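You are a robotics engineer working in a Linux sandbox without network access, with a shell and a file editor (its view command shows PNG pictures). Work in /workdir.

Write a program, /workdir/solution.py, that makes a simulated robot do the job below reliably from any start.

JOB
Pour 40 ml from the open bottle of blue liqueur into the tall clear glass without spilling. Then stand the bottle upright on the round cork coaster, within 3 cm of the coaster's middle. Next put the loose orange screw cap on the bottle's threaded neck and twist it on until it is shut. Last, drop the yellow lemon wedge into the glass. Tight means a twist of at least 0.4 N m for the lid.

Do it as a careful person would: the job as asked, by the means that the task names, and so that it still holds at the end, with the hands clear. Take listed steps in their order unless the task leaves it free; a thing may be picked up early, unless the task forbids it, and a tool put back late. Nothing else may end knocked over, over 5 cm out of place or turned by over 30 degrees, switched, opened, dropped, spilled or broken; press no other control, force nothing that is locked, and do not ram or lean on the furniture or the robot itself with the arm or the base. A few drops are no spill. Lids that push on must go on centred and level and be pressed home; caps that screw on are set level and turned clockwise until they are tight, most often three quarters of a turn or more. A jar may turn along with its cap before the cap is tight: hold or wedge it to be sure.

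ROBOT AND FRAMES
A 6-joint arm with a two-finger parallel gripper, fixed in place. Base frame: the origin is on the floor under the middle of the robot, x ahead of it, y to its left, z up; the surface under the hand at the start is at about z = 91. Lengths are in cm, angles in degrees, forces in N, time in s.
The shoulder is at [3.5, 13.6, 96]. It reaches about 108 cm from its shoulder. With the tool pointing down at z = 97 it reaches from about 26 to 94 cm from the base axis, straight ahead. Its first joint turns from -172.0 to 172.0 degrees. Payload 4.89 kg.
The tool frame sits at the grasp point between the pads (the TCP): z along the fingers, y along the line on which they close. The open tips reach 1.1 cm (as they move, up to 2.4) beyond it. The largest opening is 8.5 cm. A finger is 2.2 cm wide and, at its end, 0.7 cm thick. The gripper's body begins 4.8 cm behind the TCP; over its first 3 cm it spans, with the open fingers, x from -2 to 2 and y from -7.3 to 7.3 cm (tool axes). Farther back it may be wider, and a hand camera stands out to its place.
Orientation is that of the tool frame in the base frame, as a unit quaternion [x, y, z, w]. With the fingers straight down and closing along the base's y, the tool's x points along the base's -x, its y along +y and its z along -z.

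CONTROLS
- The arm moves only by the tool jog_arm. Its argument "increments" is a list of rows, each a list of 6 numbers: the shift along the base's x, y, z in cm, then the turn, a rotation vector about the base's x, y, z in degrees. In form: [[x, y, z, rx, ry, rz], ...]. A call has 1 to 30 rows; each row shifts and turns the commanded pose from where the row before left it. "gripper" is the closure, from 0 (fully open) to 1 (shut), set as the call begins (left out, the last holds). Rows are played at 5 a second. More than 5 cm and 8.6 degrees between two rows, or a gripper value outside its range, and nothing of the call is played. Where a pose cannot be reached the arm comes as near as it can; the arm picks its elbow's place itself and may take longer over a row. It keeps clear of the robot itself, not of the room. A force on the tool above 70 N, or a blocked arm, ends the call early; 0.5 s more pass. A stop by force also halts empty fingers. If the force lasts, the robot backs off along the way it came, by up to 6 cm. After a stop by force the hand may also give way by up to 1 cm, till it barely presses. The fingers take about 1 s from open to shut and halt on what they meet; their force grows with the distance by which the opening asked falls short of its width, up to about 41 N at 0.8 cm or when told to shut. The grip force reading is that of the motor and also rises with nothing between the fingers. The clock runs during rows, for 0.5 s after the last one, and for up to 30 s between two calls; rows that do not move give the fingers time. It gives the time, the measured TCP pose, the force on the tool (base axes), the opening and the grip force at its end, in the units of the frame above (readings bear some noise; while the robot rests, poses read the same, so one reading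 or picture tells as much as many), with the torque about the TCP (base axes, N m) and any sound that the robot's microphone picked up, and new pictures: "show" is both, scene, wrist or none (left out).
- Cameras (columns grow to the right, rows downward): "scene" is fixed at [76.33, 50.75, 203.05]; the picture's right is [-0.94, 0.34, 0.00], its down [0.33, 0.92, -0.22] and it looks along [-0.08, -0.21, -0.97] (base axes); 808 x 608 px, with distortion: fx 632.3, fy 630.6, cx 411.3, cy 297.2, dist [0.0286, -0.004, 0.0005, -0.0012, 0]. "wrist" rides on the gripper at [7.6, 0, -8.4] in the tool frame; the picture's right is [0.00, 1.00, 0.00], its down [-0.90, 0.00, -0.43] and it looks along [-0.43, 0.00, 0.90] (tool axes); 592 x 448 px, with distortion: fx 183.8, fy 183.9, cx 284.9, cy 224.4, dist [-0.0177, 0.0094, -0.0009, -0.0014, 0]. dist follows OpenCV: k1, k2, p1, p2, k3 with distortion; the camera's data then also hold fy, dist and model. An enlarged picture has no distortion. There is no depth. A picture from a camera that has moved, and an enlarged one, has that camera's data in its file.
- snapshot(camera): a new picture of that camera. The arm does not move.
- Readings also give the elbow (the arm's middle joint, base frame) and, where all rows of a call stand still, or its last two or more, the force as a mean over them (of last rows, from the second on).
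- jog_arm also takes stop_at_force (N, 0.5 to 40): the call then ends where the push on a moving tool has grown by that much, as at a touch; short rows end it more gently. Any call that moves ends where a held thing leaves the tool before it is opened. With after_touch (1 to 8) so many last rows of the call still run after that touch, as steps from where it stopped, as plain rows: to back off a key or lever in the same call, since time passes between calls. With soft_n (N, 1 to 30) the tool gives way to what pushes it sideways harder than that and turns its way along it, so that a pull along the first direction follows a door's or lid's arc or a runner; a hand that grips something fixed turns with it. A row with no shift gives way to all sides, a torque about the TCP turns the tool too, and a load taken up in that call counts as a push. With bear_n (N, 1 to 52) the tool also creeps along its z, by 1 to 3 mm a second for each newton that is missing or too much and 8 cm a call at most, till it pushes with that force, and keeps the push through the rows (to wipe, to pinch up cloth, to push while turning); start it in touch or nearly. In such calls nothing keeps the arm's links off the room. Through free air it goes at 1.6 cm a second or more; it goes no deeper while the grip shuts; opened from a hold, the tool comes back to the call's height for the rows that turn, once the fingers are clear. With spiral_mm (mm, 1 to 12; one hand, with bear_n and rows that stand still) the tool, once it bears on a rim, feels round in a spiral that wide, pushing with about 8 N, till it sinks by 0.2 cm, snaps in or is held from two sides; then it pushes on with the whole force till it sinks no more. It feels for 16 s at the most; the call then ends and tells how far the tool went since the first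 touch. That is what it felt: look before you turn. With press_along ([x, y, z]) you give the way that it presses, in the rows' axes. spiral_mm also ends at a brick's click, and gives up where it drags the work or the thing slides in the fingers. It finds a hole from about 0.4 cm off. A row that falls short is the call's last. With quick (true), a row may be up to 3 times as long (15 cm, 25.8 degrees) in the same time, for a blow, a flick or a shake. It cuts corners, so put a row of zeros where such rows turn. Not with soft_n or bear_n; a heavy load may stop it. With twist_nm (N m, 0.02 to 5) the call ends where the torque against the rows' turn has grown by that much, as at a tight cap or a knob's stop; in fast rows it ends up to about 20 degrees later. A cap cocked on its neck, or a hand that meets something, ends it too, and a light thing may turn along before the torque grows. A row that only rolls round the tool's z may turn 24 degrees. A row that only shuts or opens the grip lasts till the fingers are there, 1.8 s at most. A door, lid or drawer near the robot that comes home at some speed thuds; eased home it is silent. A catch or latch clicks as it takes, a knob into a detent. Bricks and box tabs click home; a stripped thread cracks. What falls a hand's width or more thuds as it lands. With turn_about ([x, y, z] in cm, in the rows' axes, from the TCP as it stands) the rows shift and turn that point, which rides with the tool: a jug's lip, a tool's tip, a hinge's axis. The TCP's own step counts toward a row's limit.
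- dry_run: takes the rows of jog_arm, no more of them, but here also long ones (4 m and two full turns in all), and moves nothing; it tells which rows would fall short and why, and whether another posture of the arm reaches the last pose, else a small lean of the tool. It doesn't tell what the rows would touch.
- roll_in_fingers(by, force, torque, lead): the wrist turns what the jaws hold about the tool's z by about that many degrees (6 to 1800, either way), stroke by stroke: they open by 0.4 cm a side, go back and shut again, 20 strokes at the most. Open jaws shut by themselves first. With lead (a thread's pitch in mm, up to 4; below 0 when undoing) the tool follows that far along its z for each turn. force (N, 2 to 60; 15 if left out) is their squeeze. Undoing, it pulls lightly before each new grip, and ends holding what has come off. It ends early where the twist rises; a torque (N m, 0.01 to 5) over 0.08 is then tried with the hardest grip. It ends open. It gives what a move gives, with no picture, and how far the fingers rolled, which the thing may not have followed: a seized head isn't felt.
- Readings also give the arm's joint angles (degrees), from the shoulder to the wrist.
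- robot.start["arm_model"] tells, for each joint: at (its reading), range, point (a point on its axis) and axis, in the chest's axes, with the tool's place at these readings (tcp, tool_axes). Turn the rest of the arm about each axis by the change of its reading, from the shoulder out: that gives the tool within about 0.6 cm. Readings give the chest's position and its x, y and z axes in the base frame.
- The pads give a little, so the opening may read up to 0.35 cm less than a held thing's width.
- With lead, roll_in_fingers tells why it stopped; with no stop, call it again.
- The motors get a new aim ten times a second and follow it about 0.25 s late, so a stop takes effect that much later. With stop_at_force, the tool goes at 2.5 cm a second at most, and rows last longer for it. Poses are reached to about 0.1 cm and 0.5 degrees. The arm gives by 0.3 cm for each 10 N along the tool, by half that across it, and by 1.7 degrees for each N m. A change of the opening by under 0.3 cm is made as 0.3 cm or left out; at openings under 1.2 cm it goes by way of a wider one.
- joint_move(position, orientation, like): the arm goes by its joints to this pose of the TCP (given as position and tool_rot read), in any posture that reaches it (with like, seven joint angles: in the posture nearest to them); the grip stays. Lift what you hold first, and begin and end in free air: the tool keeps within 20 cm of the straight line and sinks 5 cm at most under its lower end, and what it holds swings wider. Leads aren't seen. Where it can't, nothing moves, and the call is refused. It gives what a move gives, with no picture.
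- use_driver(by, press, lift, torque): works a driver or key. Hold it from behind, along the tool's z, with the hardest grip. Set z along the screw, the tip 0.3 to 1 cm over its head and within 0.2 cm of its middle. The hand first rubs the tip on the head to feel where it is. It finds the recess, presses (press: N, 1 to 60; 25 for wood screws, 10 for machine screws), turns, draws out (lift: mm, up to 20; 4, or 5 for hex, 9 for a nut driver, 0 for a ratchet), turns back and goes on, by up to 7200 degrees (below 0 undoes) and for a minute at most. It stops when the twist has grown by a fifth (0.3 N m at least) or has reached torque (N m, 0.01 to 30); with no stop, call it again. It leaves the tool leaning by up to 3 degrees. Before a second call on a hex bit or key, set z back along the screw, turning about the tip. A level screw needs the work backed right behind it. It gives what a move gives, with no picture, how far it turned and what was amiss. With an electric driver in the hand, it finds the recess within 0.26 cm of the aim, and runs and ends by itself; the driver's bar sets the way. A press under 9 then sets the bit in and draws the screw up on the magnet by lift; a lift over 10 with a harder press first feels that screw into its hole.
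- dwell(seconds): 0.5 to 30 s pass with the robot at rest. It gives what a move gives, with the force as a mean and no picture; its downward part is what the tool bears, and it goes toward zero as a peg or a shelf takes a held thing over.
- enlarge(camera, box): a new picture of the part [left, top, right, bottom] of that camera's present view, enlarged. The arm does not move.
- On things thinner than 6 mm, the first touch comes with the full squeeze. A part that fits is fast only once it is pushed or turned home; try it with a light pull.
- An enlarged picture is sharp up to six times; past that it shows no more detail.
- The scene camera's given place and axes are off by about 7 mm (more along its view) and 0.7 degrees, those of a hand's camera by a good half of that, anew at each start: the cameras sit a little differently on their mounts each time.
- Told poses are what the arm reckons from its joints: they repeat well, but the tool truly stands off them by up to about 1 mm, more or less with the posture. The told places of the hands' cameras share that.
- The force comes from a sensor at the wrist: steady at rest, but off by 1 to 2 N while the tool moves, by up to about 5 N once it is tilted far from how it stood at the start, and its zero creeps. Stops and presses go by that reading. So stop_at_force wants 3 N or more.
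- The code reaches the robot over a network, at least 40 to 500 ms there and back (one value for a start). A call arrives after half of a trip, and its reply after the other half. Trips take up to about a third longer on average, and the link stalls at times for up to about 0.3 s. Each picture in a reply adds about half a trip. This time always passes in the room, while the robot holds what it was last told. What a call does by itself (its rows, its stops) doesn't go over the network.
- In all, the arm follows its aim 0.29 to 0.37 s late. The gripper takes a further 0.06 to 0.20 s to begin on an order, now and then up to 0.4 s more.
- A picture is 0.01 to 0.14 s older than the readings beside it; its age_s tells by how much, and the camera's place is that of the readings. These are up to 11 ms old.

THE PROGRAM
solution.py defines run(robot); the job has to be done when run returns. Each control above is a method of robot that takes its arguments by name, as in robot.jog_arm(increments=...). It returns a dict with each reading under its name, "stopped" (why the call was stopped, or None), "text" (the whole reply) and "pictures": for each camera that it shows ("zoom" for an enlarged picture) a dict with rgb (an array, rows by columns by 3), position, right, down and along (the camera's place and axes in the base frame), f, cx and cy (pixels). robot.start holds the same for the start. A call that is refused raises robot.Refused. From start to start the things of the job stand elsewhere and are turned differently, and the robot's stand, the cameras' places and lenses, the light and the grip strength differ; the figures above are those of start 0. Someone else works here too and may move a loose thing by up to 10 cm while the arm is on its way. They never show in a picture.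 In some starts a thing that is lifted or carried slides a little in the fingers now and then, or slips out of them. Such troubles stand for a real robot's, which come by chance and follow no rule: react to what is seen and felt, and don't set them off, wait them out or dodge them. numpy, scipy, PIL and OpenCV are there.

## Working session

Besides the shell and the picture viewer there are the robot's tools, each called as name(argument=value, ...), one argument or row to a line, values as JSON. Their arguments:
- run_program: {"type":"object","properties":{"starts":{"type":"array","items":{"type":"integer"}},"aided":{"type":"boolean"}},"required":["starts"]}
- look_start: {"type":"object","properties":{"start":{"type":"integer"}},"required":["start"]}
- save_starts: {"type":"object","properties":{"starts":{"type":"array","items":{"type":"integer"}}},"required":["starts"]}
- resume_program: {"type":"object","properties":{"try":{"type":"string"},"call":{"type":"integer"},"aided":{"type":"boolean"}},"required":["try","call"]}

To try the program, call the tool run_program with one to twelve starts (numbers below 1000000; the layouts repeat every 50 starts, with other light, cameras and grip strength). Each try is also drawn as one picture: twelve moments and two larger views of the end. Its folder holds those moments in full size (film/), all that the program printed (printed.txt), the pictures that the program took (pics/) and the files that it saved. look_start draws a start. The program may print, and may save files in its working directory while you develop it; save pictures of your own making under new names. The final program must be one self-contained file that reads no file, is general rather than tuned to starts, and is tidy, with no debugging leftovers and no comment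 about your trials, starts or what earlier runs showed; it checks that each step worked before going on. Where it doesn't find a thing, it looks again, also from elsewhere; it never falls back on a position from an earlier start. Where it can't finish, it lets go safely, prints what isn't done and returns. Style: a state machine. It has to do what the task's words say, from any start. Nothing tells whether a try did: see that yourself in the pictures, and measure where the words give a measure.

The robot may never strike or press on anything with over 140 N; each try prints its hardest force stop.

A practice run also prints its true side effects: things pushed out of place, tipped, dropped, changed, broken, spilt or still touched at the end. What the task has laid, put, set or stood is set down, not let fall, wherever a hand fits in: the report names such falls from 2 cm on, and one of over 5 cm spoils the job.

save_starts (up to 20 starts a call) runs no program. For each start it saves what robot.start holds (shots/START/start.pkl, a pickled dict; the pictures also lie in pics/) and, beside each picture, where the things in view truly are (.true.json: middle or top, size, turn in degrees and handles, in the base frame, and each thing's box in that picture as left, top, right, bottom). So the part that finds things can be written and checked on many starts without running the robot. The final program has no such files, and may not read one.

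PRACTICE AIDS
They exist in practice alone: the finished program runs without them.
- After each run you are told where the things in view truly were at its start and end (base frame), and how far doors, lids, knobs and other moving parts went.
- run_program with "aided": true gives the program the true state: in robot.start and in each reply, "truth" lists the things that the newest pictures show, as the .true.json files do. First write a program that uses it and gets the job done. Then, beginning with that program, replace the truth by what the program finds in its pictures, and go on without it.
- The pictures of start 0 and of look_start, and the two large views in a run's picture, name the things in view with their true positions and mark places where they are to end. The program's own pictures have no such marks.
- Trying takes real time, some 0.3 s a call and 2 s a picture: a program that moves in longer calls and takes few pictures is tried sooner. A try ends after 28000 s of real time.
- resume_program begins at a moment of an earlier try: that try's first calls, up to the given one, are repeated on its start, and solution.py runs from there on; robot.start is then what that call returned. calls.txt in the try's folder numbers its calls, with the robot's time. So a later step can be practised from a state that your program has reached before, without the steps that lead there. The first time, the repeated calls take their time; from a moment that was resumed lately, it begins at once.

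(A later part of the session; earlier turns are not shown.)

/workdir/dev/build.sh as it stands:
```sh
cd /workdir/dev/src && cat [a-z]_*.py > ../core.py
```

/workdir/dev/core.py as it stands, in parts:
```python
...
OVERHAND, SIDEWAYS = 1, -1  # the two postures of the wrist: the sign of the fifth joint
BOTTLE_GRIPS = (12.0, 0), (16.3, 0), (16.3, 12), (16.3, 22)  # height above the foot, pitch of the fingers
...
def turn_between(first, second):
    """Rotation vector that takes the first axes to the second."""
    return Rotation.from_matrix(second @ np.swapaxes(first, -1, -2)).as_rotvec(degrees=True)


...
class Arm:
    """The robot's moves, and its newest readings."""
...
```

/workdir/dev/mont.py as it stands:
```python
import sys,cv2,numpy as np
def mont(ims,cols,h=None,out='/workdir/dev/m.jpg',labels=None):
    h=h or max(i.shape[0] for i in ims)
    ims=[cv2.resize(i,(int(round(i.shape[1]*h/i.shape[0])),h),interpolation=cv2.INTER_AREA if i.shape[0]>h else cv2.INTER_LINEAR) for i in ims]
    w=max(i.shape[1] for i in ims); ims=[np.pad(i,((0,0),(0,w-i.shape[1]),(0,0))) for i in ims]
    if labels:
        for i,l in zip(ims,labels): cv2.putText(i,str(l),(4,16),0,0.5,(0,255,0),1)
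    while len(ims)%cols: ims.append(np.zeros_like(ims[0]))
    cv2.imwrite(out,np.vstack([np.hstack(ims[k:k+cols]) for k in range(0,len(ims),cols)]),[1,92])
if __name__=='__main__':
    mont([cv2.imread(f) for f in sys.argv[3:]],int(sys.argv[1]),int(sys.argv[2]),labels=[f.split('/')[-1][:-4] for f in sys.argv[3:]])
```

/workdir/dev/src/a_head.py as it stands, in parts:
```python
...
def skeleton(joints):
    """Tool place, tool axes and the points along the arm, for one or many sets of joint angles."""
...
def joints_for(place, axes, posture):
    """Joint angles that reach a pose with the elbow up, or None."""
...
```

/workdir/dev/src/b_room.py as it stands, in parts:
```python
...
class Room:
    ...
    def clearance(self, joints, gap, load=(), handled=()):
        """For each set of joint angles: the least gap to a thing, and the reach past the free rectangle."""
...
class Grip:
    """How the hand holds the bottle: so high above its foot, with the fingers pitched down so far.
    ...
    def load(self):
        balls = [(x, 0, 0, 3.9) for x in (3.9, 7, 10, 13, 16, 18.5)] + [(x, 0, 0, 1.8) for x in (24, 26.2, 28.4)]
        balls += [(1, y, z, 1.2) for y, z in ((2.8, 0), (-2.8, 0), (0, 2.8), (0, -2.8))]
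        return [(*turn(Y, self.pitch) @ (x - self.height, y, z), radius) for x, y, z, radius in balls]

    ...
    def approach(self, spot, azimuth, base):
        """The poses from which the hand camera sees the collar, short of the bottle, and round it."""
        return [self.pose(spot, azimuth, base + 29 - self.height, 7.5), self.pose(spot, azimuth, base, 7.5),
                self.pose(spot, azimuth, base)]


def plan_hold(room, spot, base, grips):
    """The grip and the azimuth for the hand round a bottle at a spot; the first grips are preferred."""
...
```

```bash
cd /workdir; sed -n 1,420p dev/src/e_job.py
```

```text
# ---------------------------------------------------------------- the job

HEIGHTS = {"bottle": BOTTLE_HEIGHT, "glass": GLASS_HEIGHT, "coaster": LOW, "cap": LOW, "lemon": LOW, "lime": LOW}
HELD_GAPS = {"bottle": (6.7, 7.8), "cap": (3.1, 3.7), "lemon": (1.1, 5.0)}
WORK_AREA = [BASE[:2] + reach * heading(azimuth)[:2] for reach in (58, 86) for azimuth in (12, -12, 36, 60)]
STEPS = {"poured": "pour the measure", "stood": "stand the bottle on the coaster", "capped": "put the cap on",
         "tight": "twist the cap tight", "garnished": "drop the lemon wedge into the glass"}


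class Job:
    """A state machine: each state is a method that returns the name of the next one."""

    def __init__(self, robot):
        self.arm = Arm(robot)
        self.scene, self.hand = Camera(self.arm, "scene"), Camera(self.arm, "wrist")
        self.room = Room(self.scene.first.place)
        self.room.note_arm(self.arm.joints, OPEN)
        self.seen = {}  # where the fixed camera last saw each thing that stands on the counter
        self.lengthwise = 0.0  # azimuth of the lemon wedge
        self.base = 0.0  # height of the bottle's foot above the counter
        self.calibrated, self.done = False, set()
        self.holding, self.grip, self.pour = None, None, None
        self.poured, self.brim = 0.0, None  # brim: the tilt that brings the liqueur to the lip, at the least

    def run(self, state):
        troubles = 0
        while state:
            try:
                state = self.step(state)
            except (Trouble, self.arm.robot.Refused) as trouble:
                print(f"{state}: {trouble}")
                dbg("TROUBLE", trouble)
                troubles += 1
                state = "recover" if troubles <= 4 else None

    def step(self, state):
        return getattr(self, state)()

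    def next_state(self):
        if not self.calibrated:
            return "calibrate"
        if "stood" not in self.done:
            if self.holding != "bottle":
                return "take_bottle"
            return "stand_bottle" if "poured" in self.done else "aim"
        if "capped" not in self.done:
            return "set_cap" if self.holding else "take_cap"
        if "tight" not in self.done:
            return "tighten_cap"
        if "garnished" not in self.done:
            return "drop_lemon" if self.holding else "take_lemon"
        return "finish"

    # ------------------------------------------------------------ looking

    def find(self, view, name, spot, half):
        if name == "bottle":
            return find_bottle(view, spot, half, self.base)
        if name == "glass":
            return find_glass(view, spot, half, empty=half > 15 and not self.poured)
        covered = [(self.room.spots["bottle"], BOTTLE_RADIUS + 0.3, 31)] if "bottle" in self.room.spots else []
        if "stood" in self.done:
            covered.append((self.room.spots["coaster"], COASTER_RADIUS + 0.7, LOW))
        spot, lengthwise = find_low_things(view, spot, half + POSTS[name][0][0] + 1, covered).get(name, (None, 0))
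        if name == "lemon" and spot is not None:
            self.lengthwise = lengthwise
        return spot

    def top(self, name):
        return at(self.room.spots[name], HEIGHTS[name] + self.base * (name == "bottle"))

    def hides(self, point, radius):
        return self.room.hidden(self.arm.joints, self.arm.gap, self.load(), point, radius) > 1.5

    def note(self, name, spot):
        self.seen[name] = spot
        self.room.put(name, spot)

    def watch(self):
        """Look at all that stands on the counter; returns the names of the things that have been moved."""
        view, moved = self.scene.snapshot(), []
        for name, before in self.seen.items():
            if not self.hides(self.top(name), POSTS[name][-1][0]):
                spot = self.find(view, name, before, 12)
                if spot is None:
                    dbg("missed", name)
                if spot is not None and norm(spot - before) > 1.2:
                    dbg("moved", name, before, spot, TRUE.get(name, {}).get("centre"))
                    self.note(name, spot)
                    moved.append(name)
        return moved

    def search(self, name):
        """Find a thing anew: where it was and then all over, with the fixed camera and then from the hand."""
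        dbg("search", name)
        last = [self.room.spots[name]] if name in self.room.spots else []
        for camera, spot in itertools.product((self.scene, self.hand), last + WORK_AREA):
            point = at(spot, HEIGHTS[name])
            if camera is self.hand and self.holding != "bottle":
                self.travel(plan_overview(self.room, spot), OVERHAND)
            elif self.hides(point, 12):
                self.stand_aside(point, 12)
            found = self.find(camera.close_up(point, 22), name, spot, 17)
            if found is not None:
                dbg("found", name, found, TRUE.get(name, {}).get("centre"))
                return self.note(name, found)
        raise Trouble(f"the {name} is nowhere to be seen")

    # ------------------------------------------------------------ moving

    def load(self):
        return self.grip.load() if self.holding == "bottle" else SMALL_LOAD if self.holding else ()

    def go(self, joints):
        corners = self.room.route(self.arm.joints, joints, self.arm.gap, self.load())
        self.arm.follow(corners, 3.2 if self.holding else 4.4)
        self.check_hold()

    def travel(self, pose, posture):
        joints = joints_for(*pose, posture)
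        if joints is None:
            raise Trouble("a pose is out of reach")
        self.go(joints)

    def stand_aside(self, point, radius):
        self.go(self.room.aside(self.arm.joints, self.arm.gap, self.load(), point, radius))

    def holds(self, name):
        return HELD_GAPS[name][0] < self.arm.gap < HELD_GAPS[name][1]

    def check_hold(self):
        if self.holding and not self.holds(self.holding):
            raise Trouble(f"the {self.holding} is not in the fingers")

    def take(self, name, lift):
        """Shut the fingers on a thing and lift it."""
        self.arm.open_to(0)
        self.holding, self.origin = name, self.room.spots.pop(name)
        self.seen.pop(name, None)
        self.check_hold()
        self.arm.line(self.arm.place + lift * UP, speed=1.2)
        self.check_hold()

    def tilt(self):
        return np.degrees(np.arccos(np.clip((self.arm.axes @ turn(Y, self.grip.pitch))[2, 0], -1, 1)))

    def tip(self, tilt, back):
        self.arm.glide(*zip(*[self.pour.pose(angle, back) for angle in np.linspace(self.tilt(), tilt, 12)]), 3.2)

    def right_bottle(self):
        """Draw the bottle back from the glass and bring it upright."""
        if norm(self.arm.place - self.pour.ready()[0]) < Pour.BACK / 2:
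            self.tip(self.pour.flowing - 22, 0)
            self.arm.line(*self.pour.ready(Pour.BACK))
        self.tip(0, Pour.BACK)
        self.pour = None

    # ------------------------------------------------------------ states

    def survey(self):
        view, middle = self.scene.first, np.mean(WORK_AREA, 0)
        for name in HEIGHTS:
            spot = self.find(view, name, middle, 58)
            if spot is not None:
                self.note(name, spot)
        self.room.edges = counter_edges(view, WORK_AREA)
        for name in HEIGHTS:
            if name not in self.seen and name != "lime":
                self.search(name)
        return "calibrate"

    def calibrate(self):
        """Correct the hand camera's mount on the coaster, and then the fixed camera's."""
        places, azimuth = plan_calibration(self.room)
        self.travel((places[0], downward(azimuth)), OVERHAND)
        spot = self.find(self.hand.snapshot(), "coaster", self.room.spots["coaster"], 14)
        if spot is None or norm(spot - self.room.spots["coaster"]) > 5:
            self.search("coaster")
            return "calibrate"
        sightings = []
        for pair, roll in ((0, 0), (1, 0), (1, 180), (0, 180)):
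            if pair and roll:
                self.arm.jog([[0, 0, 0, 0, 0, -20]] * 9)
            self.arm.line(places[pair], downward(azimuth - roll))
            view = self.hand.close_up(at(spot, COASTER_HEIGHT), COASTER_RADIUS + 1.5)
            centre, points = fit_round(view, spot, COASTER_RADIUS, 0.0, COASTER_HEIGHT, (2.0, 1.0))
            if centre is None or norm(centre - spot) > 2:
                self.search("coaster")
                return "calibrate"
            sightings.append((view, points, pair))
        self.hand.mount, spot, miss = fit_hand_mount(sightings, spot)
        dbg("mount", self.hand.mount, spot, miss, TRUE.get("coaster", {}).get("centre"))
        before = self.seen["coaster"]
        self.search("coaster")
        if miss > 0.06 or norm(self.seen["coaster"] - before) > 1.2:
            return "calibrate"
        view = self.scene.first
        self.scene.mount = fit_scene_mount(view, at(self.seen["coaster"], LOW), spot)
        for name, seen in self.seen.items():
            point = at(seen, HEIGHTS[name])
            self.note(name, view.landing(view.rays(point), point[2], self.scene.mount))
        self.room.put("coaster", spot)
        self.calibrated = True
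        return "take_bottle"

    def take_bottle(self):
        arm, spot = self.arm, self.room.spots["bottle"]
        self.grip, azimuth = plan_hold(self.room, spot, self.base, [Grip(*grip) for grip in BOTTLE_GRIPS])
        self.travel(self.grip.approach(spot, azimuth, self.base)[0], SIDEWAYS)
        if self.watch():
            return "take_bottle"
        spot = find_neck(self.hand.close_up(self.top("bottle") - 2 * UP, 5), spot, self.base)
        dbg("collar", spot, TRUE.get("bottle", {}).get("centre"))
        if spot is None:
            self.search("bottle")
            return "take_bottle"
        self.room.put("bottle", spot)
        look, short, around = self.grip.approach(spot, azimuth, self.base)
        arm.line(*short)
        if "bottle" in self.watch():
            arm.line(*look)
            return "take_bottle"
        arm.line(*around, speed=1.2)
        arm.rest(0.5)
        empty = arm.force[2]
        self.take("bottle", 4)
        arm.rest(0.5)
        dbg("weight", empty - arm.force[2])
        if self.brim is None:
            self.brim = 82.9 - 1.6 * (empty - arm.force[2] - 10.4)
        return self.next_state()

    def aim(self):
        self.pour = None
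        pour = plan_pour(self.room, self.grip, self.brim + 2)
        self.travel(pour.pose(0, Pour.BACK), SIDEWAYS)
        if self.watch():
            return "aim"
        self.pour = pour
        self.tip(pour.flowing - 22, Pour.BACK)
        return "line_up"

    def line_up(self):
        """Bring the mouth over the glass, as the fixed camera sees the two."""
        arm, pour, grip = self.arm, self.pour, self.grip
        arm.line(*pour.ready())
        self.check_hold()
        axes = arm.axes @ turn(Y, grip.pitch)
        reach = (COLLAR_FOOT + COLLAR_TOP) / 2 - grip.height
        collar = arm.place + reach * axes[:, 0]
        view = self.scene.close_up((collar + self.top("glass")) / 2, 10)
        glass = self.find(view, "glass", pour.glass, 3)
        span = np.arange(-4, 4.05, 0.1)
        shift = find_collar(view, collar, axes, span[:, None, None] * axes[:, 0] + span[:, None] * axes[:, 2])
        dbg("line up", glass, TRUE.get("glass", {}).get("centre"), None if shift is None else shift @ axes)
        if glass is None or shift is None:
            self.right_bottle()
            self.search("glass")
            return "aim"
        along, _, beyond = shift @ axes
        grip.height -= along
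        grip.pitch -= np.degrees(np.arctan2(beyond, reach))
        moved = norm(glass - pour.glass)
        pour.glass = glass
        self.note("glass", glass)
        return "line_up" if max(moved, norm(shift)) > 1.0 else "dose"

    def dose(self):
        """Pour part of what is missing, by the clock, and then read the level."""
        arm, pour = self.arm, self.pour
        missing = MEASURE - self.poured
        portion = missing if missing < 12 else 0.75 * missing
        self.tip(self.brim + (np.clip((portion / 14) ** (2 / 3), 0.55, 1.3) if self.poured else 1.8), 0)
        began, tilt = arm.time, self.tilt()
        waits = np.arange(21)
        wait = waits[abs(outflow(tilt - self.brim, 1.0 + 0.2 * waits) - portion).argmin()]
        places, axes = map(np.array, zip(*[pour.pose(tilt - back) for back in (0, 1.5, 4, 8, 13, 17, 20, 22)]))
        arm.jog([STILL] * wait + np.hstack([np.diff(places, axis=0), turn_between(axes[:-1], axes[1:])]).tolist())
        seconds = arm.time - began - 1.2
        arm.line(*pour.ready(Pour.BACK))
        self.check_hold()
        volume = gauge(self.hand.close_up(at(pour.glass, 2.5), 4.0), pour.glass)
        pasts = np.arange(0, 5, 0.01)
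        past = pasts[abs(outflow(pasts, seconds) - max(volume - self.poured, 1.0)).argmin()]
        dbg("DOSE tilt %.2f brim %.2f wait %d seconds %.2f predicted %.1f got %.1f volume %.1f past %.2f" % (tilt, self.brim, wait, seconds, outflow(tilt - self.brim, seconds), volume - self.poured, volume, past))
        self.brim = max(tilt - past, self.brim - 1.0) + max(volume - self.poured, 0) / ML_PER_DEGREE
        self.poured = volume
        if volume < MEASURE - 1.8:
            return "line_up"
        self.done.add("poured")
        self.right_bottle()
        return "stand_bottle"

    def stand_bottle(self):
        arm, spot = self.arm, plan_stand(self.room)
        _, azimuth = plan_hold(self.room, spot, COASTER_HEIGHT, [self.grip])
        self.travel(self.grip.pose(spot, azimuth, 4.0), SIDEWAYS)
        view = self.scene.close_up(self.top("coaster"), 9)
        coaster = fit_round(view, self.room.spots["coaster"], COASTER_RADIUS, 0.0, COASTER_HEIGHT, (1.0, 0.7))[0]
        dbg("coaster", coaster, TRUE.get("coaster", {}).get("centre"))
        if coaster is None or norm(coaster - self.room.spots["coaster"]) > 0.8:
            before = self.seen["coaster"]
            self.search("coaster")
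            if norm(self.seen["coaster"] - before) > 0.8:
                return "stand_bottle"
            self.travel(self.grip.pose(spot, azimuth, 4.0), SIDEWAYS)
        if not arm.touch(-5.5 * UP, 6):
            raise Trouble("the bottle did not come to rest")
        arm.open_to(OPEN)
        self.holding, self.base = None, COASTER_HEIGHT
        self.note("bottle", spot)
        arm.line(arm.place - 7.5 * heading(azimuth), speed=1.5)
        arm.line(*self.grip.approach(spot, azimuth, self.base)[0])
        spot = find_neck(self.hand.close_up(self.top("bottle") - 2 * UP, 5), spot, self.base)
        dbg("collar", spot, TRUE.get("bottle", {}).get("centre"))
        if spot is None:
            raise Trouble("the bottle does not stand where it was put")
        self.note("bottle", spot)
        if norm(spot - self.room.spots["coaster"]) < 2.8:
            self.done.add("stood")
            del self.seen["coaster"]
        return self.next_state()

    def take_cap(self):
        arm = self.arm
        posture, azimuth, self.lean = plan_cap_grip(self.room)
        axes = downward(azimuth, self.lean)
        arm.open_to(5.5)
        self.travel(pinch_poses(self.room.spots["cap"], axes, 5.5, 0.5)[0], posture)
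        view = self.hand.close_up(self.top("cap"), 4.5)
        spot = fit_round(view, self.room.spots["cap"], CAP_RADIUS, 0, CAP_HEIGHT, (1.2, 0.6, 0.3))[0]
        dbg("cap", spot, TRUE.get("cap", {}).get("centre"))
        if spot is None:
            self.search("cap")
            return "take_cap"
        self.room.put("cap", spot)
        look, pinch = pinch_poses(spot, axes, 5.5, 0.5)
        arm.line(*look)
        arm.line(*pinch, speed=1.0, stop_at_force=8)
        if arm.stopped:
            raise Trouble("the fingers came down on something")
        self.cap = (at(spot, 0) - arm.place) @ arm.axes * (1, 0, 1)
        self.take("cap", 7)
        self.hand.close_up(arm.place + arm.axes @ self.cap + UP, 3.5)
        return "set_cap"

    def set_cap(self):
        arm = self.arm
        _, azimuth, stroke = plan_screwing(self.room, self.lean)
        axes = downward(azimuth, self.lean)
        mouth = self.top("bottle")
        self.travel((mouth + 3 * UP - axes @ self.cap, axes), OVERHAND)
        view = self.hand.close_up(mouth + 1 * UP, 5)
        spot = find_neck(view, mouth[:2], self.base)
        foot = arm.place + arm.axes @ self.cap
        cap = fit_round(view, foot[:2], CAP_RADIUS, foot[2] - COUNTER, foot[2] - COUNTER + CAP_HEIGHT, (0.6, 0.3))[0]
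        dbg("collar", spot, TRUE.get("bottle", {}).get("centre"), "cap", foot, cap, TRUE.get("cap", {}).get("centre"))
        if spot is None:
            self.search("bottle")
            return "set_cap"
        self.room.put("bottle", spot)
        arm.settle(self.top("bottle") + 0.8 * UP - axes @ self.cap, axes)
        arm.touch(-3.5 * UP, 5, 0.3)
        dbg("sunk", self.top("bottle") - arm.place - arm.axes @ self.cap, self.lean, stroke)
        rows = [STILL] * 3 + [[0, 0, 0, 0, 0, -8]] * (stroke // 8)
        while rows:
            arm.jog(rows[:30], bear_n=15, twist_nm=0.15, turn_about=(arm.axes @ self.cap).tolist(),
                    press_along=[0, 0, -1])
            rows = [] if arm.stopped else rows[30:]
        sunk = self.top("bottle") - arm.place - arm.axes @ self.cap
        dbg("sunk", sunk)
        arm.unload()
        if sunk[2] < 1.4:
            arm.line(arm.place + (3 + sunk[2]) * UP, speed=1.0)
            return "set_cap"
        arm.open_to(OPEN)
        self.holding = None
        self.done.add("capped")
        del self.seen["bottle"]
        return "tighten_cap"

    def tighten_cap(self):
        """Turn the cap with the palm, pressing so hard that the bottle holds until the cap is tight."""
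        arm, spot = self.arm, self.room.spots["bottle"]
        azimuth, above = plan_palm(self.room)
        if norm(arm.place - self.top("bottle")) < 4:
            arm.follow([arm.joints, above], 4.4)
        else:
            self.go(above)
        arm.follow([arm.joints, joints_for(*palm_pose(spot, azimuth, 0.6), OVERHAND)], 3.0)
        arm.settle(*palm_pose(spot, azimuth, 0.6))
        zero = arm.torque[2]
        arm.touch(-2.5 * UP, 6)
        arm.jog([STILL] * 4 + [[0, 0, 0, 0, 0, -8]] * 26, bear_n=25, twist_nm=0.18)
        arm.jog([STILL] * 10, bear_n=52)
        twists = []
        while arm.joints[5] < 150 and len(twists) < 6 and min(twists[-2:] + [len(twists) - 1]) < TIGHT + 0.04:
            arm.jog([[0, 0, (arm.force[2] - 62) * 0.01, 0, 0, 0]] * 4 + [[0, 0, 0, 0, 0, -2]] * 9)
            twists.append(arm.torque[2] - zero)
        proud = arm.place[2] - palm_pose(spot, 0)[0][2]
        dbg("twists", twists, "proud", proud, "rel", (TRUE["bottle"]["yaw"] - TRUE["cap"]["yaw"] + 180) % 360 - 180 if "cap" in TRUE else None)
        arm.unload()
        arm.follow([arm.joints, np.r_[above[:5], np.clip(arm.joints[5], -150, 150)]], 3.0)
        if twists and max(twists) > TIGHT and proud < 0.35:
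            self.done.add("tight")
        return self.next_state()

    def take_lemon(self):
        arm, before = self.arm, self.room.spots["lemon"]
        posture, axes, gap = plan_lemon_grip(self.room, self.lengthwise)
        planned = self.lengthwise
        self.travel(pinch_poses(before, axes, gap, 0.2)[0], posture)
        arm.open_to(gap)
        spot = self.find(self.hand.close_up(self.top("lemon"), 5), "lemon", before, 3)
        dbg("lemon", spot, self.lengthwise, TRUE.get("lemon", {}).get("centre"), TRUE.get("lemon", {}).get("yaw"), gap)
        if spot is None:
            self.search("lemon")
            return "take_lemon"
        self.room.put("lemon", spot)
        if norm(spot - before) > 1.5 or abs((self.lengthwise - planned + 90) % 180 - 90) > 12:
```

```bash
cd /workdir; sed -n 420,480p dev/src/e_job.py; cat dev/wrap.py; cat dev/l.sh; cat dev/vv.py; cat solution.py
```

```text
        if norm(spot - before) > 1.5 or abs((self.lengthwise - planned + 90) % 180 - 90) > 12:
            return "take_lemon"
        look, pinch = pinch_poses(spot, axes, gap, 0.2)
        arm.line(*look)
        arm.line(*pinch, speed=1.0, stop_at_force=8)
        if arm.stopped:
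            raise Trouble("the fingers came down on something")
        self.wedge = (at(spot, LOW) - arm.place) @ arm.axes * (1, 0, 1), heading(self.lengthwise) @ arm.axes
        self.take("lemon", 6)
        return "drop_lemon"

    def drop_lemon(self):
        arm = self.arm
        posture, place, axes = plan_drop(self.room, *self.wedge)
        self.travel((place + 5 * UP, axes), posture)
        self.hand.close_up(self.top("glass"), 6)
        glass = self.find(self.scene.close_up(self.top("glass"), 9), "glass", self.room.spots["glass"], 3)
        dbg("glass", glass, TRUE.get("glass", {}).get("centre"))
        if glass is None or norm(glass - self.room.spots["glass"]) > 0.8:
            before = self.room.spots["glass"]
            self.search("glass")
            if norm(self.room.spots["glass"] - before) > 0.8:
                return "drop_lemon"
            self.travel((place + 5 * UP, axes), posture)
        arm.line(place, axes, speed=1.5)
        self.check_hold()
        arm.open_to(arm.gap + 2.5)
        self.holding = None
        arm.line(place + 5 * UP)
        self.stand_aside(self.top("glass"), 12)
        self.scene.close_up(self.top("glass") - 7 * UP, 12)
        self.done.add("garnished")
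        return "finish"

    def finish(self):
        return None

    def recover(self):
        """Get the hand clear, find out what it still holds and where things are, and go on."""
        arm = self.arm
        arm.rest(0.5)
        arm.unload()
        lost = self.holding if self.holding and not self.holds(self.holding) else None
        if lost:
            self.holding, self.pour = None, None
            arm.open_to(OPEN if lost == "bottle" else 5.5)
            self.room.put(lost, arm.place if arm.place[2] > COUNTER + 20 else self.origin)
        if self.pour:
            self.right_bottle()
        if not self.holding:
            arm.line(arm.place - 7 * arm.axes[:, 2], speed=1.5)
        if lost:
            self.search(lost)
        self.watch()
        return self.next_state()


def run(robot):
    Job(robot).run("survey")
"""dev harness: logs every call with the truth, checkpoints the job's state"""
import sys,os,pickle,json,time,traceback,importlib.util
import numpy as np
np.set_printoptions(precision=2,suppress=True,linewidth=220)
SH={'blue curacao bottle':'bottle','tall glass':'glass','coaster':'coaster','lemon wedge':'lemon','lid':'cap','lime wedge':'lime'}
def log(*a):
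    with open('log.txt','a') as f: f.write(' '.join(str(x) for x in a)+'\n')
class Proxy:
    def __init__(s,robot,n=0):
        s._r=robot; s.start=robot.start; s.Refused=robot.Refused; s.n=n; s.T={}; s.shown={}; s.pics=0; s.see(robot.start)
    def see(s,r):
        out=''
        for t in r.get('truth') or []:
            if t['name'] not in SH: continue
            k=SH[t['name']]; s.T[k]=t; v=np.r_[t['centre'],t['yaw'],t['tilt']]; o=s.shown.get(k)
            if o is None or abs(v-o)[:3].max()>0.25 or abs(v-o)[3:].max()>2:
                s.shown[k]=v; out+=' |%s %s y%g t%g'%(k,','.join('%.1f'%x for x in v[:3]),v[3],v[4])
        return out
    def __getattr__(s,name):
        if name.startswith('_'): raise AttributeError(name)
        f=getattr(s._r,name)
        def call(**k):
            try: r=f(**k)
            except Exception as e: log('  REFUSED',name,str(e)[:200]); raise
            s.n+=1; o={a:(round(b,2) if isinstance(b,float) else b) for a,b in k.items() if a not in('increments','position','orientation','like','box')}
            line='  #%d %s%s%s'%(s.n,name[:5],len(k['increments']) if 'increments' in k else '',' '+str(o).replace("'",'').replace(' ','') if o else '')
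            if 'position' in r and name!='snapshot': line+=(' t%.1f p%s F%s T%s g%s'%(r['time'],r['position'],r.get('mean force',r['ft_force']),r['wrist_torque'],r['finger_gap'])).replace(', ',',')
            if r.get('stopped'): line+=' STOP '+r['stopped'][:50]
            std=('time','position','tool_rot','ft_force','wrist_torque','finger_gap','grasp_force','joint angles','elbow','chest','mean force','joints allow')
            ex=[l[:160] for l in r['text'].split('\n') if l and l!=r.get('stopped') and not l.startswith(std)] if not r.get('pictures') else []
            for c,p in (r.get('pictures') or {}).items():
                import cv2
                os.makedirs('v',exist_ok=True); d={a:b for a,b in p.items() if a!='rgb'}; d['png']=cv2.imencode('.png',p['rgb'])[1].tobytes(); d['truth']=dict(s.T,**{SH[t['name']]:t for t in r.get('truth') or [] if t['name'] in SH}); d['state']=getattr(s,'state',None)
                job=getattr(s,'job',None)
                if job: d['mount']=(job.hand if k.get('camera')=='wrist' else job.scene).mount.copy(); d['tool']=(job.arm.place,job.arm.axes); d['spots']=dict(job.room.spots)
                pickle.dump(d,open('v/%03d.pkl'%s.n,'wb'))
            log(line,*ex,s.see(r))
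            return r
        return call
def run(robot,resume=None,stop=None,hook=None):
    spec=importlib.util.spec_from_file_location('core','/workdir/dev/core.py'); core=importlib.util.module_from_spec(spec); sys.modules['core']=core; spec.loader.exec_module(core)
    P=Proxy(robot); core.dbg=lambda *a: log('   >',*a); core.TRUE=P.T
    if resume:
        class U(pickle.Unpickler):
            def persistent_load(s,i): return P
        P.n,name,job=U(open('/workdir/runs/%s/ck_%s.pkl'%resume,'rb')).load(); job.arm.robot=P
    else: job,name=core.Job(P),'survey'
    P.job=job
    if hook: hook(core,job,P)
    step=core.Job.step
    def stepped(self,name):
        class K(pickle.Pickler):
            def persistent_id(s,o): return 1 if o is P else None
        K(open('ck_%d.pkl'%P.n,'wb')).dump((P.n,name,self)); log('STATE',name,'call',P.n); P.state=name
        if name==stop or P.n>330: return None
        return step(self,name)
    core.Job.step=stepped
    try: job.run(name)
    except Exception: log(traceback.format_exc()); print('CRASH',traceback.format_exc()[-200:])
# compact log of a run (default: newest)
d=${1:+/workdir/runs/$(echo $1 | sed 's/_/_start/')}; d=${d:-$(ls -d /workdir/runs/* | tail -1)}
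sed 's/jog_a/j/; s/STOP stopped in row \([0-9]*\):[^|]*/STOP\1 /; s/turn_about.*press_along[^}]*//; s/stop_at_force/saf/; s/ {camera:\(.\)[a-z]*}/ \1/' $d/log.txt | cut -c1-${W:-200}
import sys,pickle,glob,os; sys.path.insert(0,'/workdir/dev')
from core import *; from mont import mont
np.set_printoptions(precision=2,suppress=True,linewidth=200)
def raw(run,n):
    d=pickle.load(open('/workdir/runs/%s/v/%03d.pkl'%(run,int(n)),'rb')); d['rgb']=cv2.imdecode(np.frombuffer(d['png'],np.uint8),1); return d
def view(run,n,mount=None):
    d=raw(run,n); v=View(d,d['mount'] if mount is None else mount); v.d=d; v.T={k:np.array(t['centre']) for k,t in d['truth'].items()}; return v
def bgr(v): return np.ascontiguousarray(v.rgb[:,:,::-1].clip(0,255).astype(np.uint8))
def dots(im,v,P,col=(0,255,0),r=1):
    for u in v.pixels(np.atleast_2d(P)): cv2.circle(im,tuple(int(round(x*16)) for x in u),r*16,col,-1,cv2.LINE_AA,4)
    return im
def circle(spot,r,h,n=40): a=np.arange(n)*2*np.pi/n; return at(spot,h)+r*np.c_[np.cos(a),np.sin(a),0*a]
def pics(run,state=None): 
    ns=sorted(int(os.path.basename(f)[:3]) for f in glob.glob('/workdir/runs/%s/v/*.pkl'%run))
    return [n for n in ns if state is None or pickle.load(open('/workdir/runs/%s/v/%03d.pkl'%(run,n),'rb'))['state']==state]
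if __name__=='__main__':
    ims=[];lab=[]
    for a in sys.argv[3:]:
        run,ns=a.split(':'); run=run.replace('_','_start')
        for n in ns.split(','): ims.append(raw(run,n)['rgb'][:,:,::-1].copy()); lab.append(a.split(':')[0]+':'+n)
    mont(ims,int(sys.argv[1]),int(sys.argv[2]),labels=lab)
import sys; sys.path.insert(0,'/workdir/dev')
import wrap
def run(robot): wrap.run(robot)
```

View /workdir/start0/pics/000_scene.png

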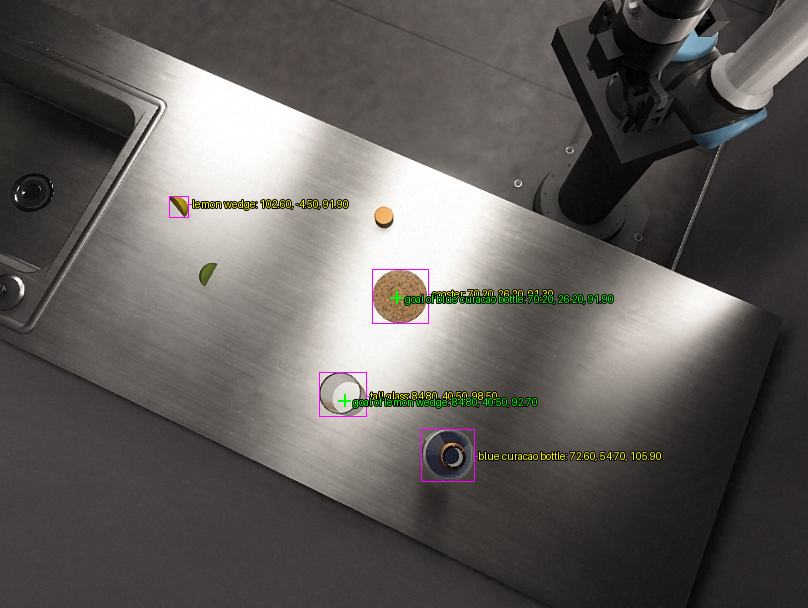

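```bash
cd /workdir; sh dev/build.sh; python -c "import sys; sys.path.insert(0,'dev'); import core"; nproc; free -g
```

```text
2
               total        used        free      shared  buff/cache   available
Mem:               3           0           3           0           0           3
Swap:              0           0           0
```

run_program(
  starts=[4],
  aided=true,
)

```text
start 4: the program ran to its end; ended at 44 s after 24 calls; force stops 0; side effects: none; picture: runs/034_start4/film.png
truly, at the start (base frame, cm): blue curacao bottle middle [47.6, 31.2, 105.9], turned 5.0 degrees; tall glass middle [91.5, 37.2, 98.5], turned 91.0 degrees; coaster middle [65.0, 44.1, 91.3], turned -9.0 degrees; lemon wedge middle [68.3, 30.2, 91.9], turned 37.0 degrees
truly, at the end (base frame, cm): blue curacao bottle middle [47.6, 31.2, 105.9], turned 5.0 degrees; tall glass middle [91.5, 37.2, 98.5], turned 91.0 degrees; coaster middle [65.0, 44.1, 91.3], turned -9.0 degrees; lemon wedge middle [68.3, 30.2, 91.9], turned 37.0 degrees; lid middle [64.3, 14.9, 92.2], turned -135.0 degrees
truly, parts that move: top bar sink unit drawer slides from 0 (shut) to 475 (open) mm: 0 at the start, 0 to 0 on the way, 0 at the end
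take_bottle: the arm was held up
recover: the arm was held up
recover: the arm was held up
recover: the arm was held up
recover: the arm was held up
```

```bash
cd /workdir; W=260 sh dev/l.sh; cat runs/034_start4/calls.txt | tail -12 | cut -c1-300
```

```text
STATE survey call 0
STATE calibrate call 0
  #1 j16 t6.0 p[67.35,42.21,112.01] F[-0.6,-0.2,0.5] T[0.01,-0.05,-0.01] g8.53  |cap 64.3,14.9,92.2 y-135 t0
  #2 snaps w 
  #3 j4 t8.3 p[67.32,42.31,112.03] F[-0.1,0.0,0.2] T[0.0,-0.01,-0.01] g8.53 
  #4 enlar w 
  #5 j8 t11.3 p[64.97,43.94,98.01] F[0.1,-0.3,0.7] T[0.06,0.02,-0.01] g8.53 
  #6 enlar w 
  #7 j9 t14.6 p[64.96,43.92,98.0] F[0.2,-0.2,0.3] T[0.02,0.02,0.0] g8.53 
  #8 j4 t16.4 p[64.96,43.93,98.0] F[0.0,-0.2,0.4] T[0.02,-0.01,0.0] g8.53 
  #9 enlar w 
  #10 j8 t19.4 p[67.32,42.32,112.06] F[0.0,0.0,0.2] T[0.01,0.0,-0.01] g8.53 
  #11 enlar w 
   > mount [ 0.18  0.24  0.24 -0.26  0.31  0.14] [64.92 44.16] 0.012257804915336123 [65.0, 44.1, 91.3]
   > search coaster
  #12 j11 t23.2 p[63.08,17.62,130.88] F[0.0,-0.2,-0.3] T[0.02,0.01,-0.01] g8.53 
  #13 enlar s 
   > found coaster [64.62 44.75] [65.0, 44.1, 91.3]
STATE take_bottle call 13
  #14 j16 t28.2 p[39.11,48.15,139.56] F[-2.5,-1.5,-1.5] T[0.18,-0.06,-0.38] g8.53 
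  #15 joint t29.9 p[37.92,51.13,143.53] F[-2.7,-1.9,-3.9] T[0.39,0.04,-0.37] g8.53 
  #16 j18 t34.0 p[41.13,31.64,124.64] F[-2.1,-1.6,-6.4] T[0.05,-0.96,0.25] g8.53 out of reach, approached as far as the arm can: row 16 (row 16: the arm would meet the robot's body; short by 2.5 cm and 6.0 degrees) 
   > TROUBLE the arm was held up
STATE recover call 16
  #17 dwell {seconds:0.5} t35.3 p[41.13,31.66,124.63] F[-2.23,-1.66,-6.61] T[0.05,-0.94,0.25] g8.53 
  #18 j8 t36.5 p[41.13,31.65,124.64] F[-2.4,-1.8,-7.0] T[0.07,-1.02,0.27] g8.53 out of reach, approached as far as the arm can: row 1 (row 1: the arm would meet the robot's body; short by 0.4 cm and 0.0 degrees) 
   > TROUBLE the arm was held up
STATE recover call 18
  #19 dwell {seconds:0.5} t37.8 p[41.13,31.66,124.64] F[-2.23,-1.64,-6.61] T[0.08,-1.04,0.23] g8.53 
  #20 j8 t38.9 p[41.13,31.65,124.64] F[-2.0,-1.5,-6.5] T[0.05,-0.96,0.24] g8.53 out of reach, approached as far as the arm can: row 1 (row 1: the arm would meet the robot's body; short by 0.4 cm and 0.0 degrees) 
   > TROUBLE the arm was held up
STATE recover call 20
  #21 dwell {seconds:0.5} t40.2 p[41.13,31.65,124.64] F[-2.27,-1.64,-6.63] T[0.06,-0.99,0.26] g8.53 
  #22 j8 t41.4 p[41.13,31.66,124.64] F[-2.4,-1.6,-6.6] T[0.05,-0.98,0.24] g8.53 out of reach, approached as far as the arm can: row 1 (row 1: the arm would meet the robot's body; short by 0.4 cm and 0.0 degrees) 
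   > TROUBLE the arm was held up
STATE recover call 22
  #23 dwell {seconds:0.5} t42.7 p[41.13,31.65,124.64] F[-2.23,-1.67,-6.62] T[0.06,-1.0,0.28] g8.53 
  #24 j8 t43.8 p[41.13,31.65,124.64] F[-2.4,-1.5,-6.8] T[0.07,-1.0,0.23] g8.53 out of reach, approached as far as the arm can: row 1 (row 1: the arm would meet the robot's body; short by 0.4 cm and 0.0 degrees) 
   > TROUBLE the arm was held up
13 23.4 s enlarge
14 28.2 s jog_arm
15 29.9 s joint_move
16 34.0 s jog_arm
17 35.3 s dwell
18 36.5 s jog_arm
19 37.8 s dwell
20 38.9 s jog_arm
21 40.2 s dwell
22 41.4 s jog_arm
23 42.7 s dwell
24 43.8 s jog_arm
```

View /workdir/runs/034_start4/film.png

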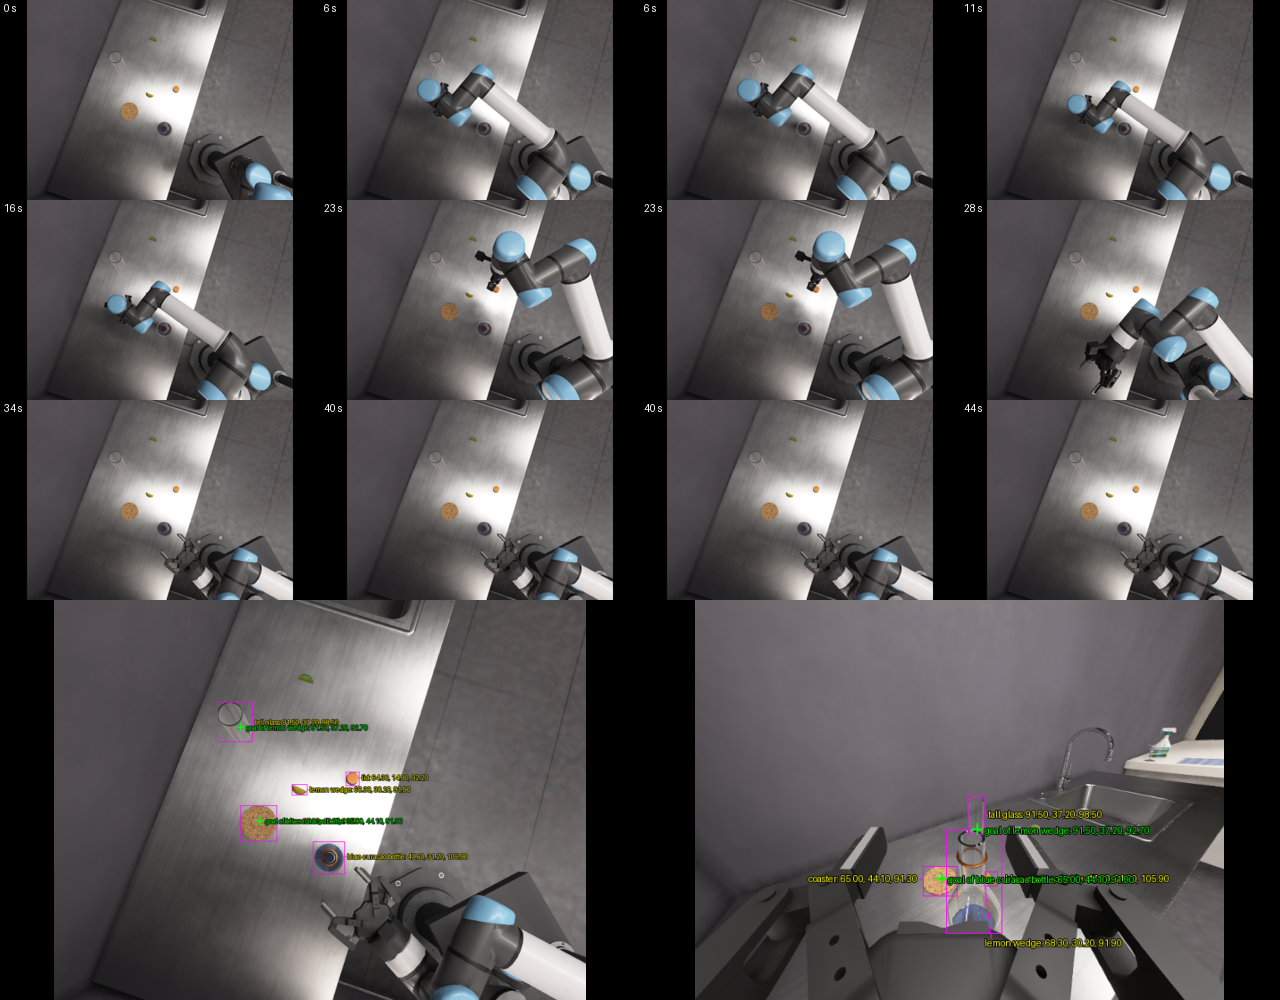

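```bash
cd /workdir/dev; cat t8.py; cat > s1.py <<'E'
from vv import *
import pickle
class U(pickle.Unpickler):
    def persistent_load(s,i): return None
n,name,job=U(open('/workdir/runs/034_start4/ck_16.pkl','rb')).load()
a=job.arm; print(a.joints,a.place); print(skeleton(a.joints)[2]); print(job.room.clearance(a.joints,8.5))
print(job.room.spots)
g,az=plan_hold(job.room,job.room.spots['bottle'],0,[Grip(*g) for g in BOTTLE_GRIPS]); print(g.height,g.pitch,az)
for p in g.approach(job.room.spots['bottle'],az,0): print(p[0],joints_for(*p,SIDEWAYS))
d=pickle.load(open('/workdir/shots/4/start.pkl','rb')); print(d['arm_model']); print(d['text'])
E
python s1.py
```

```text
import sys,time,pickle; sys.path.insert(0,'/workdir/dev')
import lib; from core import *
np.set_printoptions(precision=1,suppress=True,linewidth=200)
L=pickle.load(open('/workdir/dev/low.pkl','rb'))
def room_of(i):
    s=lib.load(i); T=lib.truth(i); r=Room(np.array(s['pictures']['scene']['position']))
    for n,m in (('bottle','blue curacao bottle'),('glass','tall glass'),('coaster','coaster'),('lemon','lemon wedge')): r.put(n,T[m]['centre'])
    for n in ('cap','lime'): r.put(n,L[i].get(n,L[(i+50)%100].get(n)))
    r.edges=turn(UP,L[i]['edge'])[:2,:2]; q=lib.q6(s); r.note_arm(q,OPEN)
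    return r,q,T
if __name__=='__main__':
  for i in map(int,sys.argv[1:]) if sys.argv[1:] else range(50):
    r,q,T=room_of(i); out=[i]; t0=time.time()
    def rt(pose,posture,gap,load=()):
        global q
        g=joints_for(*pose,posture); path=r.route(q,g,gap,load); J=between(path,2.5); c,p=r.clearance(J,gap,load); q=g
        return '%.0f/%.0f'%(c.min(),p.max())
    try:
        places,az=plan_calibration(r); out+=['cal %.0f'%(places[1][2]-91),rt((places[0],downward(az)),1,OPEN)]; q=joints_for(places[0],downward(az-180),1)
        g=r.aside(q,OPEN,(),at(r.spots['coaster'],0),8); out+=['h%.0f'%r.hidden(g,OPEN,at(r.spots['coaster'],0),8)]; q=g
        grip,az=plan_hold(r,r.spots['bottle'],0,[Grip(*g) for g in BOTTLE_GRIPS]); P=grip.approach(r.spots['bottle'],az,0)
        out+=['|B %g %g %.0f'%(grip.height,grip.pitch,az-azimuth_of(r.spots['bottle']-BASE[:2])),rt(P[0],-1,OPEN)]
        q=joints_for(*grip.pose(r.spots['bottle'],az,5),-1); del r.spots['bottle']
        pour=plan_pour(r,grip,84); out+=['|P %.0f %d h%.0f'%(pour.azimuth-azimuth_of(r.spots['glass']-BASE[:2]),pour.side,r.hidden(joints_for(*pour.pose(70),-1),7.3,at(pour.glass,17),4)),rt(pour.pose(0,16),-1,7.3,grip.load())]
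        spot=plan_stand(r); _,az=plan_hold(r,spot,0.6,[grip]); P=grip.approach(spot,az,0.6)
        out+=['|S %.0f'%(az-azimuth_of(spot-BASE[:2])),rt(grip.pose(spot,az,4.6),-1,7.3,grip.load())]
        r.put('bottle',spot); q=joints_for(*P[0],-1)
        post,az,lean=plan_cap_grip(r); _,az2,stroke=plan_screwing(r,lean)
        out+=['|C %d %d %d'%(post,lean,stroke),rt(pinch_poses(r.spots['cap'],downward(az,lean),5.5,0.5)[0],post,5.5)]; del r.spots['cap']
        out+=[rt((at(spot,35),downward(az2,lean)),1,3.5,SMALL_LOAD)]
        post,axes,gap=plan_lemon_grip(r,T['lemon wedge']['yaw']); 
        out+=['|L %d %g %.0f'%(post,gap,np.degrees(np.arccos(min(1,-axes[2,2])))),rt(pinch_poses(r.spots['lemon'],axes,gap,0.2)[0],post,gap)]; del r.spots['lemon']
        lw=heading(T['lemon wedge']['yaw'])@axes
        post,place,ax=plan_drop(r,np.array([0,0,1.5]),lw); out+=['|D %d %.0f'%(post,np.degrees(np.arcsin(abs(ax[2]@lw)))),rt((place+5*UP,ax),post,3,SMALL_LOAD)]
    except Trouble as t: out+=['TROUBLE',t]
    print(*out,'t%.0f'%(time.time()-t0),flush=True)
[  35.   -21.5  114.1    4.9 -108.4    3.6] [ 41.13  31.64 124.64]
[[ -1.69  10.98  96.  ]
 [-14.45   2.04 135.54]
 [ -6.76  -8.93 135.54]
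 [ 25.32  13.53 133.76]
 [ 17.63  24.5  133.76]
 [ 17.96  24.73 123.77]]
(array([4.21]), array([0.]))
{'bottle': array([47.75, 31.34]), 'glass': array([91.11, 37.09]), 'coaster': array([64.92, 44.16]), 'cap': array([64.28, 15.12]), 'lemon': array([68.05, 30.26]), 'lime': array([96.92, 13.29])}
12.0 0 12.892971181794564
[ 40.43  29.66 120.  ] [  35.64  -21.93  119.89    7.95 -112.74   -0.  ]
[ 40.43  29.66 103.  ] [  35.64   -9.97  139.33   39.35 -112.74   -0.  ]
[ 47.75  31.34 103.  ] [  29.97   -1.49  132.04   40.55 -107.07   -0.  ]
{'at': [50.85, -14.07, 0.0, 75.31, 61.21, 90.0, 50.82], 'range': [[-170.0, 170.0], [-95.0, 112.0], [0.0, 0.0], [2.0, 164.0], [-66.0, 273.0], [-170.0, 170.0], [-175.0, 175.0]], 'point': [[6.0, 0.0, 0.0], [-4.7, 8.71, 0.0], [-4.7, 8.71, 0.0], [-1.07, -7.57, 41.22], [20.63, 19.07, 60.09], [10.78, 27.09, 60.09], [17.09, 34.84, 50.08]], 'axis': [[0.0, 0.0, 1.0], [-0.7754, 0.6314, 0.0], [0.0, 0.0, 0.0], [-0.7754, 0.6314, 0.0], [0.7754, -0.6314, 0.0], [-0.6314, -0.7754, 0.0005], [-0.0003, -0.0004, -1.0]], 'slides': [False, False, False, False, False, False, False], 'tcp': [17.09, 34.84, 35.88], 'tool_axes': [[-1.0, -0.0005, 0.0003], [-0.0005, 1.0, -0.0004], [-0.0003, -0.0004, -1.0]]}
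time: 0.0
position: [17.08, 34.84, 131.88]
tool_rot: [0.0, 1.0, 0.0, 0.0]
ft_force: [0.0, 0.0, 0.0]
wrist_torque: [0.0, 0.0, 0.0]
finger_gap: 8.53
grasp_force: 0.1
joint angles: [50.8, -14.1, 0.0, 75.3, 61.2, 90.0, 50.8]
elbow: [-1.1, -7.58, 137.2]
chest position: [-0.01, 0.01, 96.0]
chest axes: [[1.0, 0.0002, 0.0], [-0.0002, 1.0, 0.0], [0.0, 0.0, 1.0]]
```

```bash
cd /workdir/dev; cat > p1.py <<'E'
import sys; sys.path.insert(0,'/workdir/dev')
from core import *
def run(robot):
    arm=Arm(robot); f=open('log.txt','w')
    def dry(path):
        P,A,_=skeleton(path); P=np.vstack([arm.place,P]); A=np.array([arm.axes,*A])
        rows=np.hstack([np.diff(P,axis=0),turn_between(A[:-1],A[1:])])
        return robot.dry_run(increments=rows.tolist())
    q0=arm.joints.copy()
    for k,swing in enumerate(range(-75,136,15)):
        a=np.array([swing,0,80,70,90,0.]); path=list(np.linspace(q0,a,7)[1:])
        for s in range(2,47,2): path.append([swing,-s,80+s,70,90,0])
        r=dry(np.array(path))
        if k==0: print(r.keys(),file=f)
        print(swing,r['text'][:260].replace('\n',' | '),file=f)
E
cat > ../solution.py <<'E'
import sys; sys.path.insert(0,'/workdir/dev')
import p1
def run(robot): p1.run(robot)
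E
python - <<'E'
import cv2,numpy as np
from mont import mont
ims=[cv2.imread('/workdir/shots/%d/pics/000_scene.png'%i) for i in (4,9,13,21,30,41)]
mont(ims,3,400)
E
```

```text
(no output)
```

run_program(
  starts=[4],
  aided=true,
)

```text
start 4: the program ran to its end; ended at 4 s after 15 calls; force stops 0; side effects: none; picture: runs/035_start4/film.png
truly, at the start (base frame, cm): blue curacao bottle middle [47.6, 31.2, 105.9], turned 5.0 degrees; tall glass middle [91.5, 37.2, 98.5], turned 91.0 degrees; coaster middle [65.0, 44.1, 91.3], turned -9.0 degrees; lemon wedge middle [68.3, 30.2, 91.9], turned 37.0 degrees
truly, at the end (base frame, cm): blue curacao bottle middle [47.6, 31.2, 105.9], turned 5.0 degrees; tall glass middle [91.5, 37.2, 98.5], turned 91.0 degrees; coaster middle [65.0, 44.1, 91.3], turned -9.0 degrees; lemon wedge middle [68.3, 30.2, 91.9], turned 37.0 degrees
```

```bash
cd /workdir; cat $(ls -d runs/* | tail -1)/log.txt
```

```text
dict_keys(['stopped', 'text', 'every row is in reach', 'truth', 'pictures'])
-75 every row is in reach
-60 every row is in reach
-45 every row is in reach
-30 every row is in reach
-15 every row is in reach
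0 every row is in reach
15 every row is in reach
30 would fall short: row 22, 23, 24, 25, 26, 27, 28, 29 (row 22: the arm would meet the robot's body; short by 0.9 cm and 0.0 degrees; no clear posture reaches the last pose from here; it does with the tool turned by [4.0, 14.0, -2.0] degrees about the base axes)
45 would fall short: row 15, 16, 17, 18, 19, 20, 21, 22, 23, 24, 25, 26, 27, 28, 29 (row 15: the arm would meet the robot's body; short by 0.6 cm and 0.0 degrees; no clear posture reaches the last pose from here; it does with the tool turned by [10.0, 10.0, -3.0]
60 would fall short: row 15, 16, 17, 18, 19, 20, 21, 22, 23, 24, 25, 26, 27, 28, 29 (row 15: the arm would meet the robot's body; short by 1.7 cm and 0.0 degrees; another posture of the arm reaches the last pose)
75 would fall short: row 14, 15, 16, 17, 18, 19, 20, 21, 22, 23, 24, 25, 26, 27, 28, 29 (row 14: the arm would meet the robot's body; short by 0.6 cm and 0.0 degrees; another posture of the arm reaches the last pose)
90 would fall short: row 12, 13, 14, 15, 16, 17, 18, 19, 20, 21, 22, 23, 24, 25, 26, 27, 28, 29 (row 12: the arm would meet the robot's body; short by 1.2 cm and 0.0 degrees; another posture of the arm reaches the last pose)
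105 would fall short: row 9, 10, 11, 12, 13, 14, 15, 16, 17, 18, 19, 20, 21, 22, 23, 24, 25, 26, 27, 28, 29 (row 9: the arm would meet the robot's body; short by 0.5 cm and 0.0 degrees; another posture of the arm reaches the last pose)
120 would fall short: row 6, 7, 8, 9, 10, 11, 12, 13, 14, 15, 16, 17, 18, 19, 20, 21, 22, 23, 24, 25, 26, 27, 28, 29 (row 6: the arm would meet the robot's body; short by 4.2 cm and 10.0 degrees; another posture of the arm reaches the last pose)
135 would fall short: row 4, 5, 6, 7, 8, 9, 10, 11, 12, 13, 14, 15, 16, 17, 18, 19, 20, 21, 22, 23, 24, 25, 26, 27, 28, 29 (row 4: the arm would meet the robot's body; short by 0.7 cm and 2.0 degrees; another posture of the arm reaches the last pose)
```

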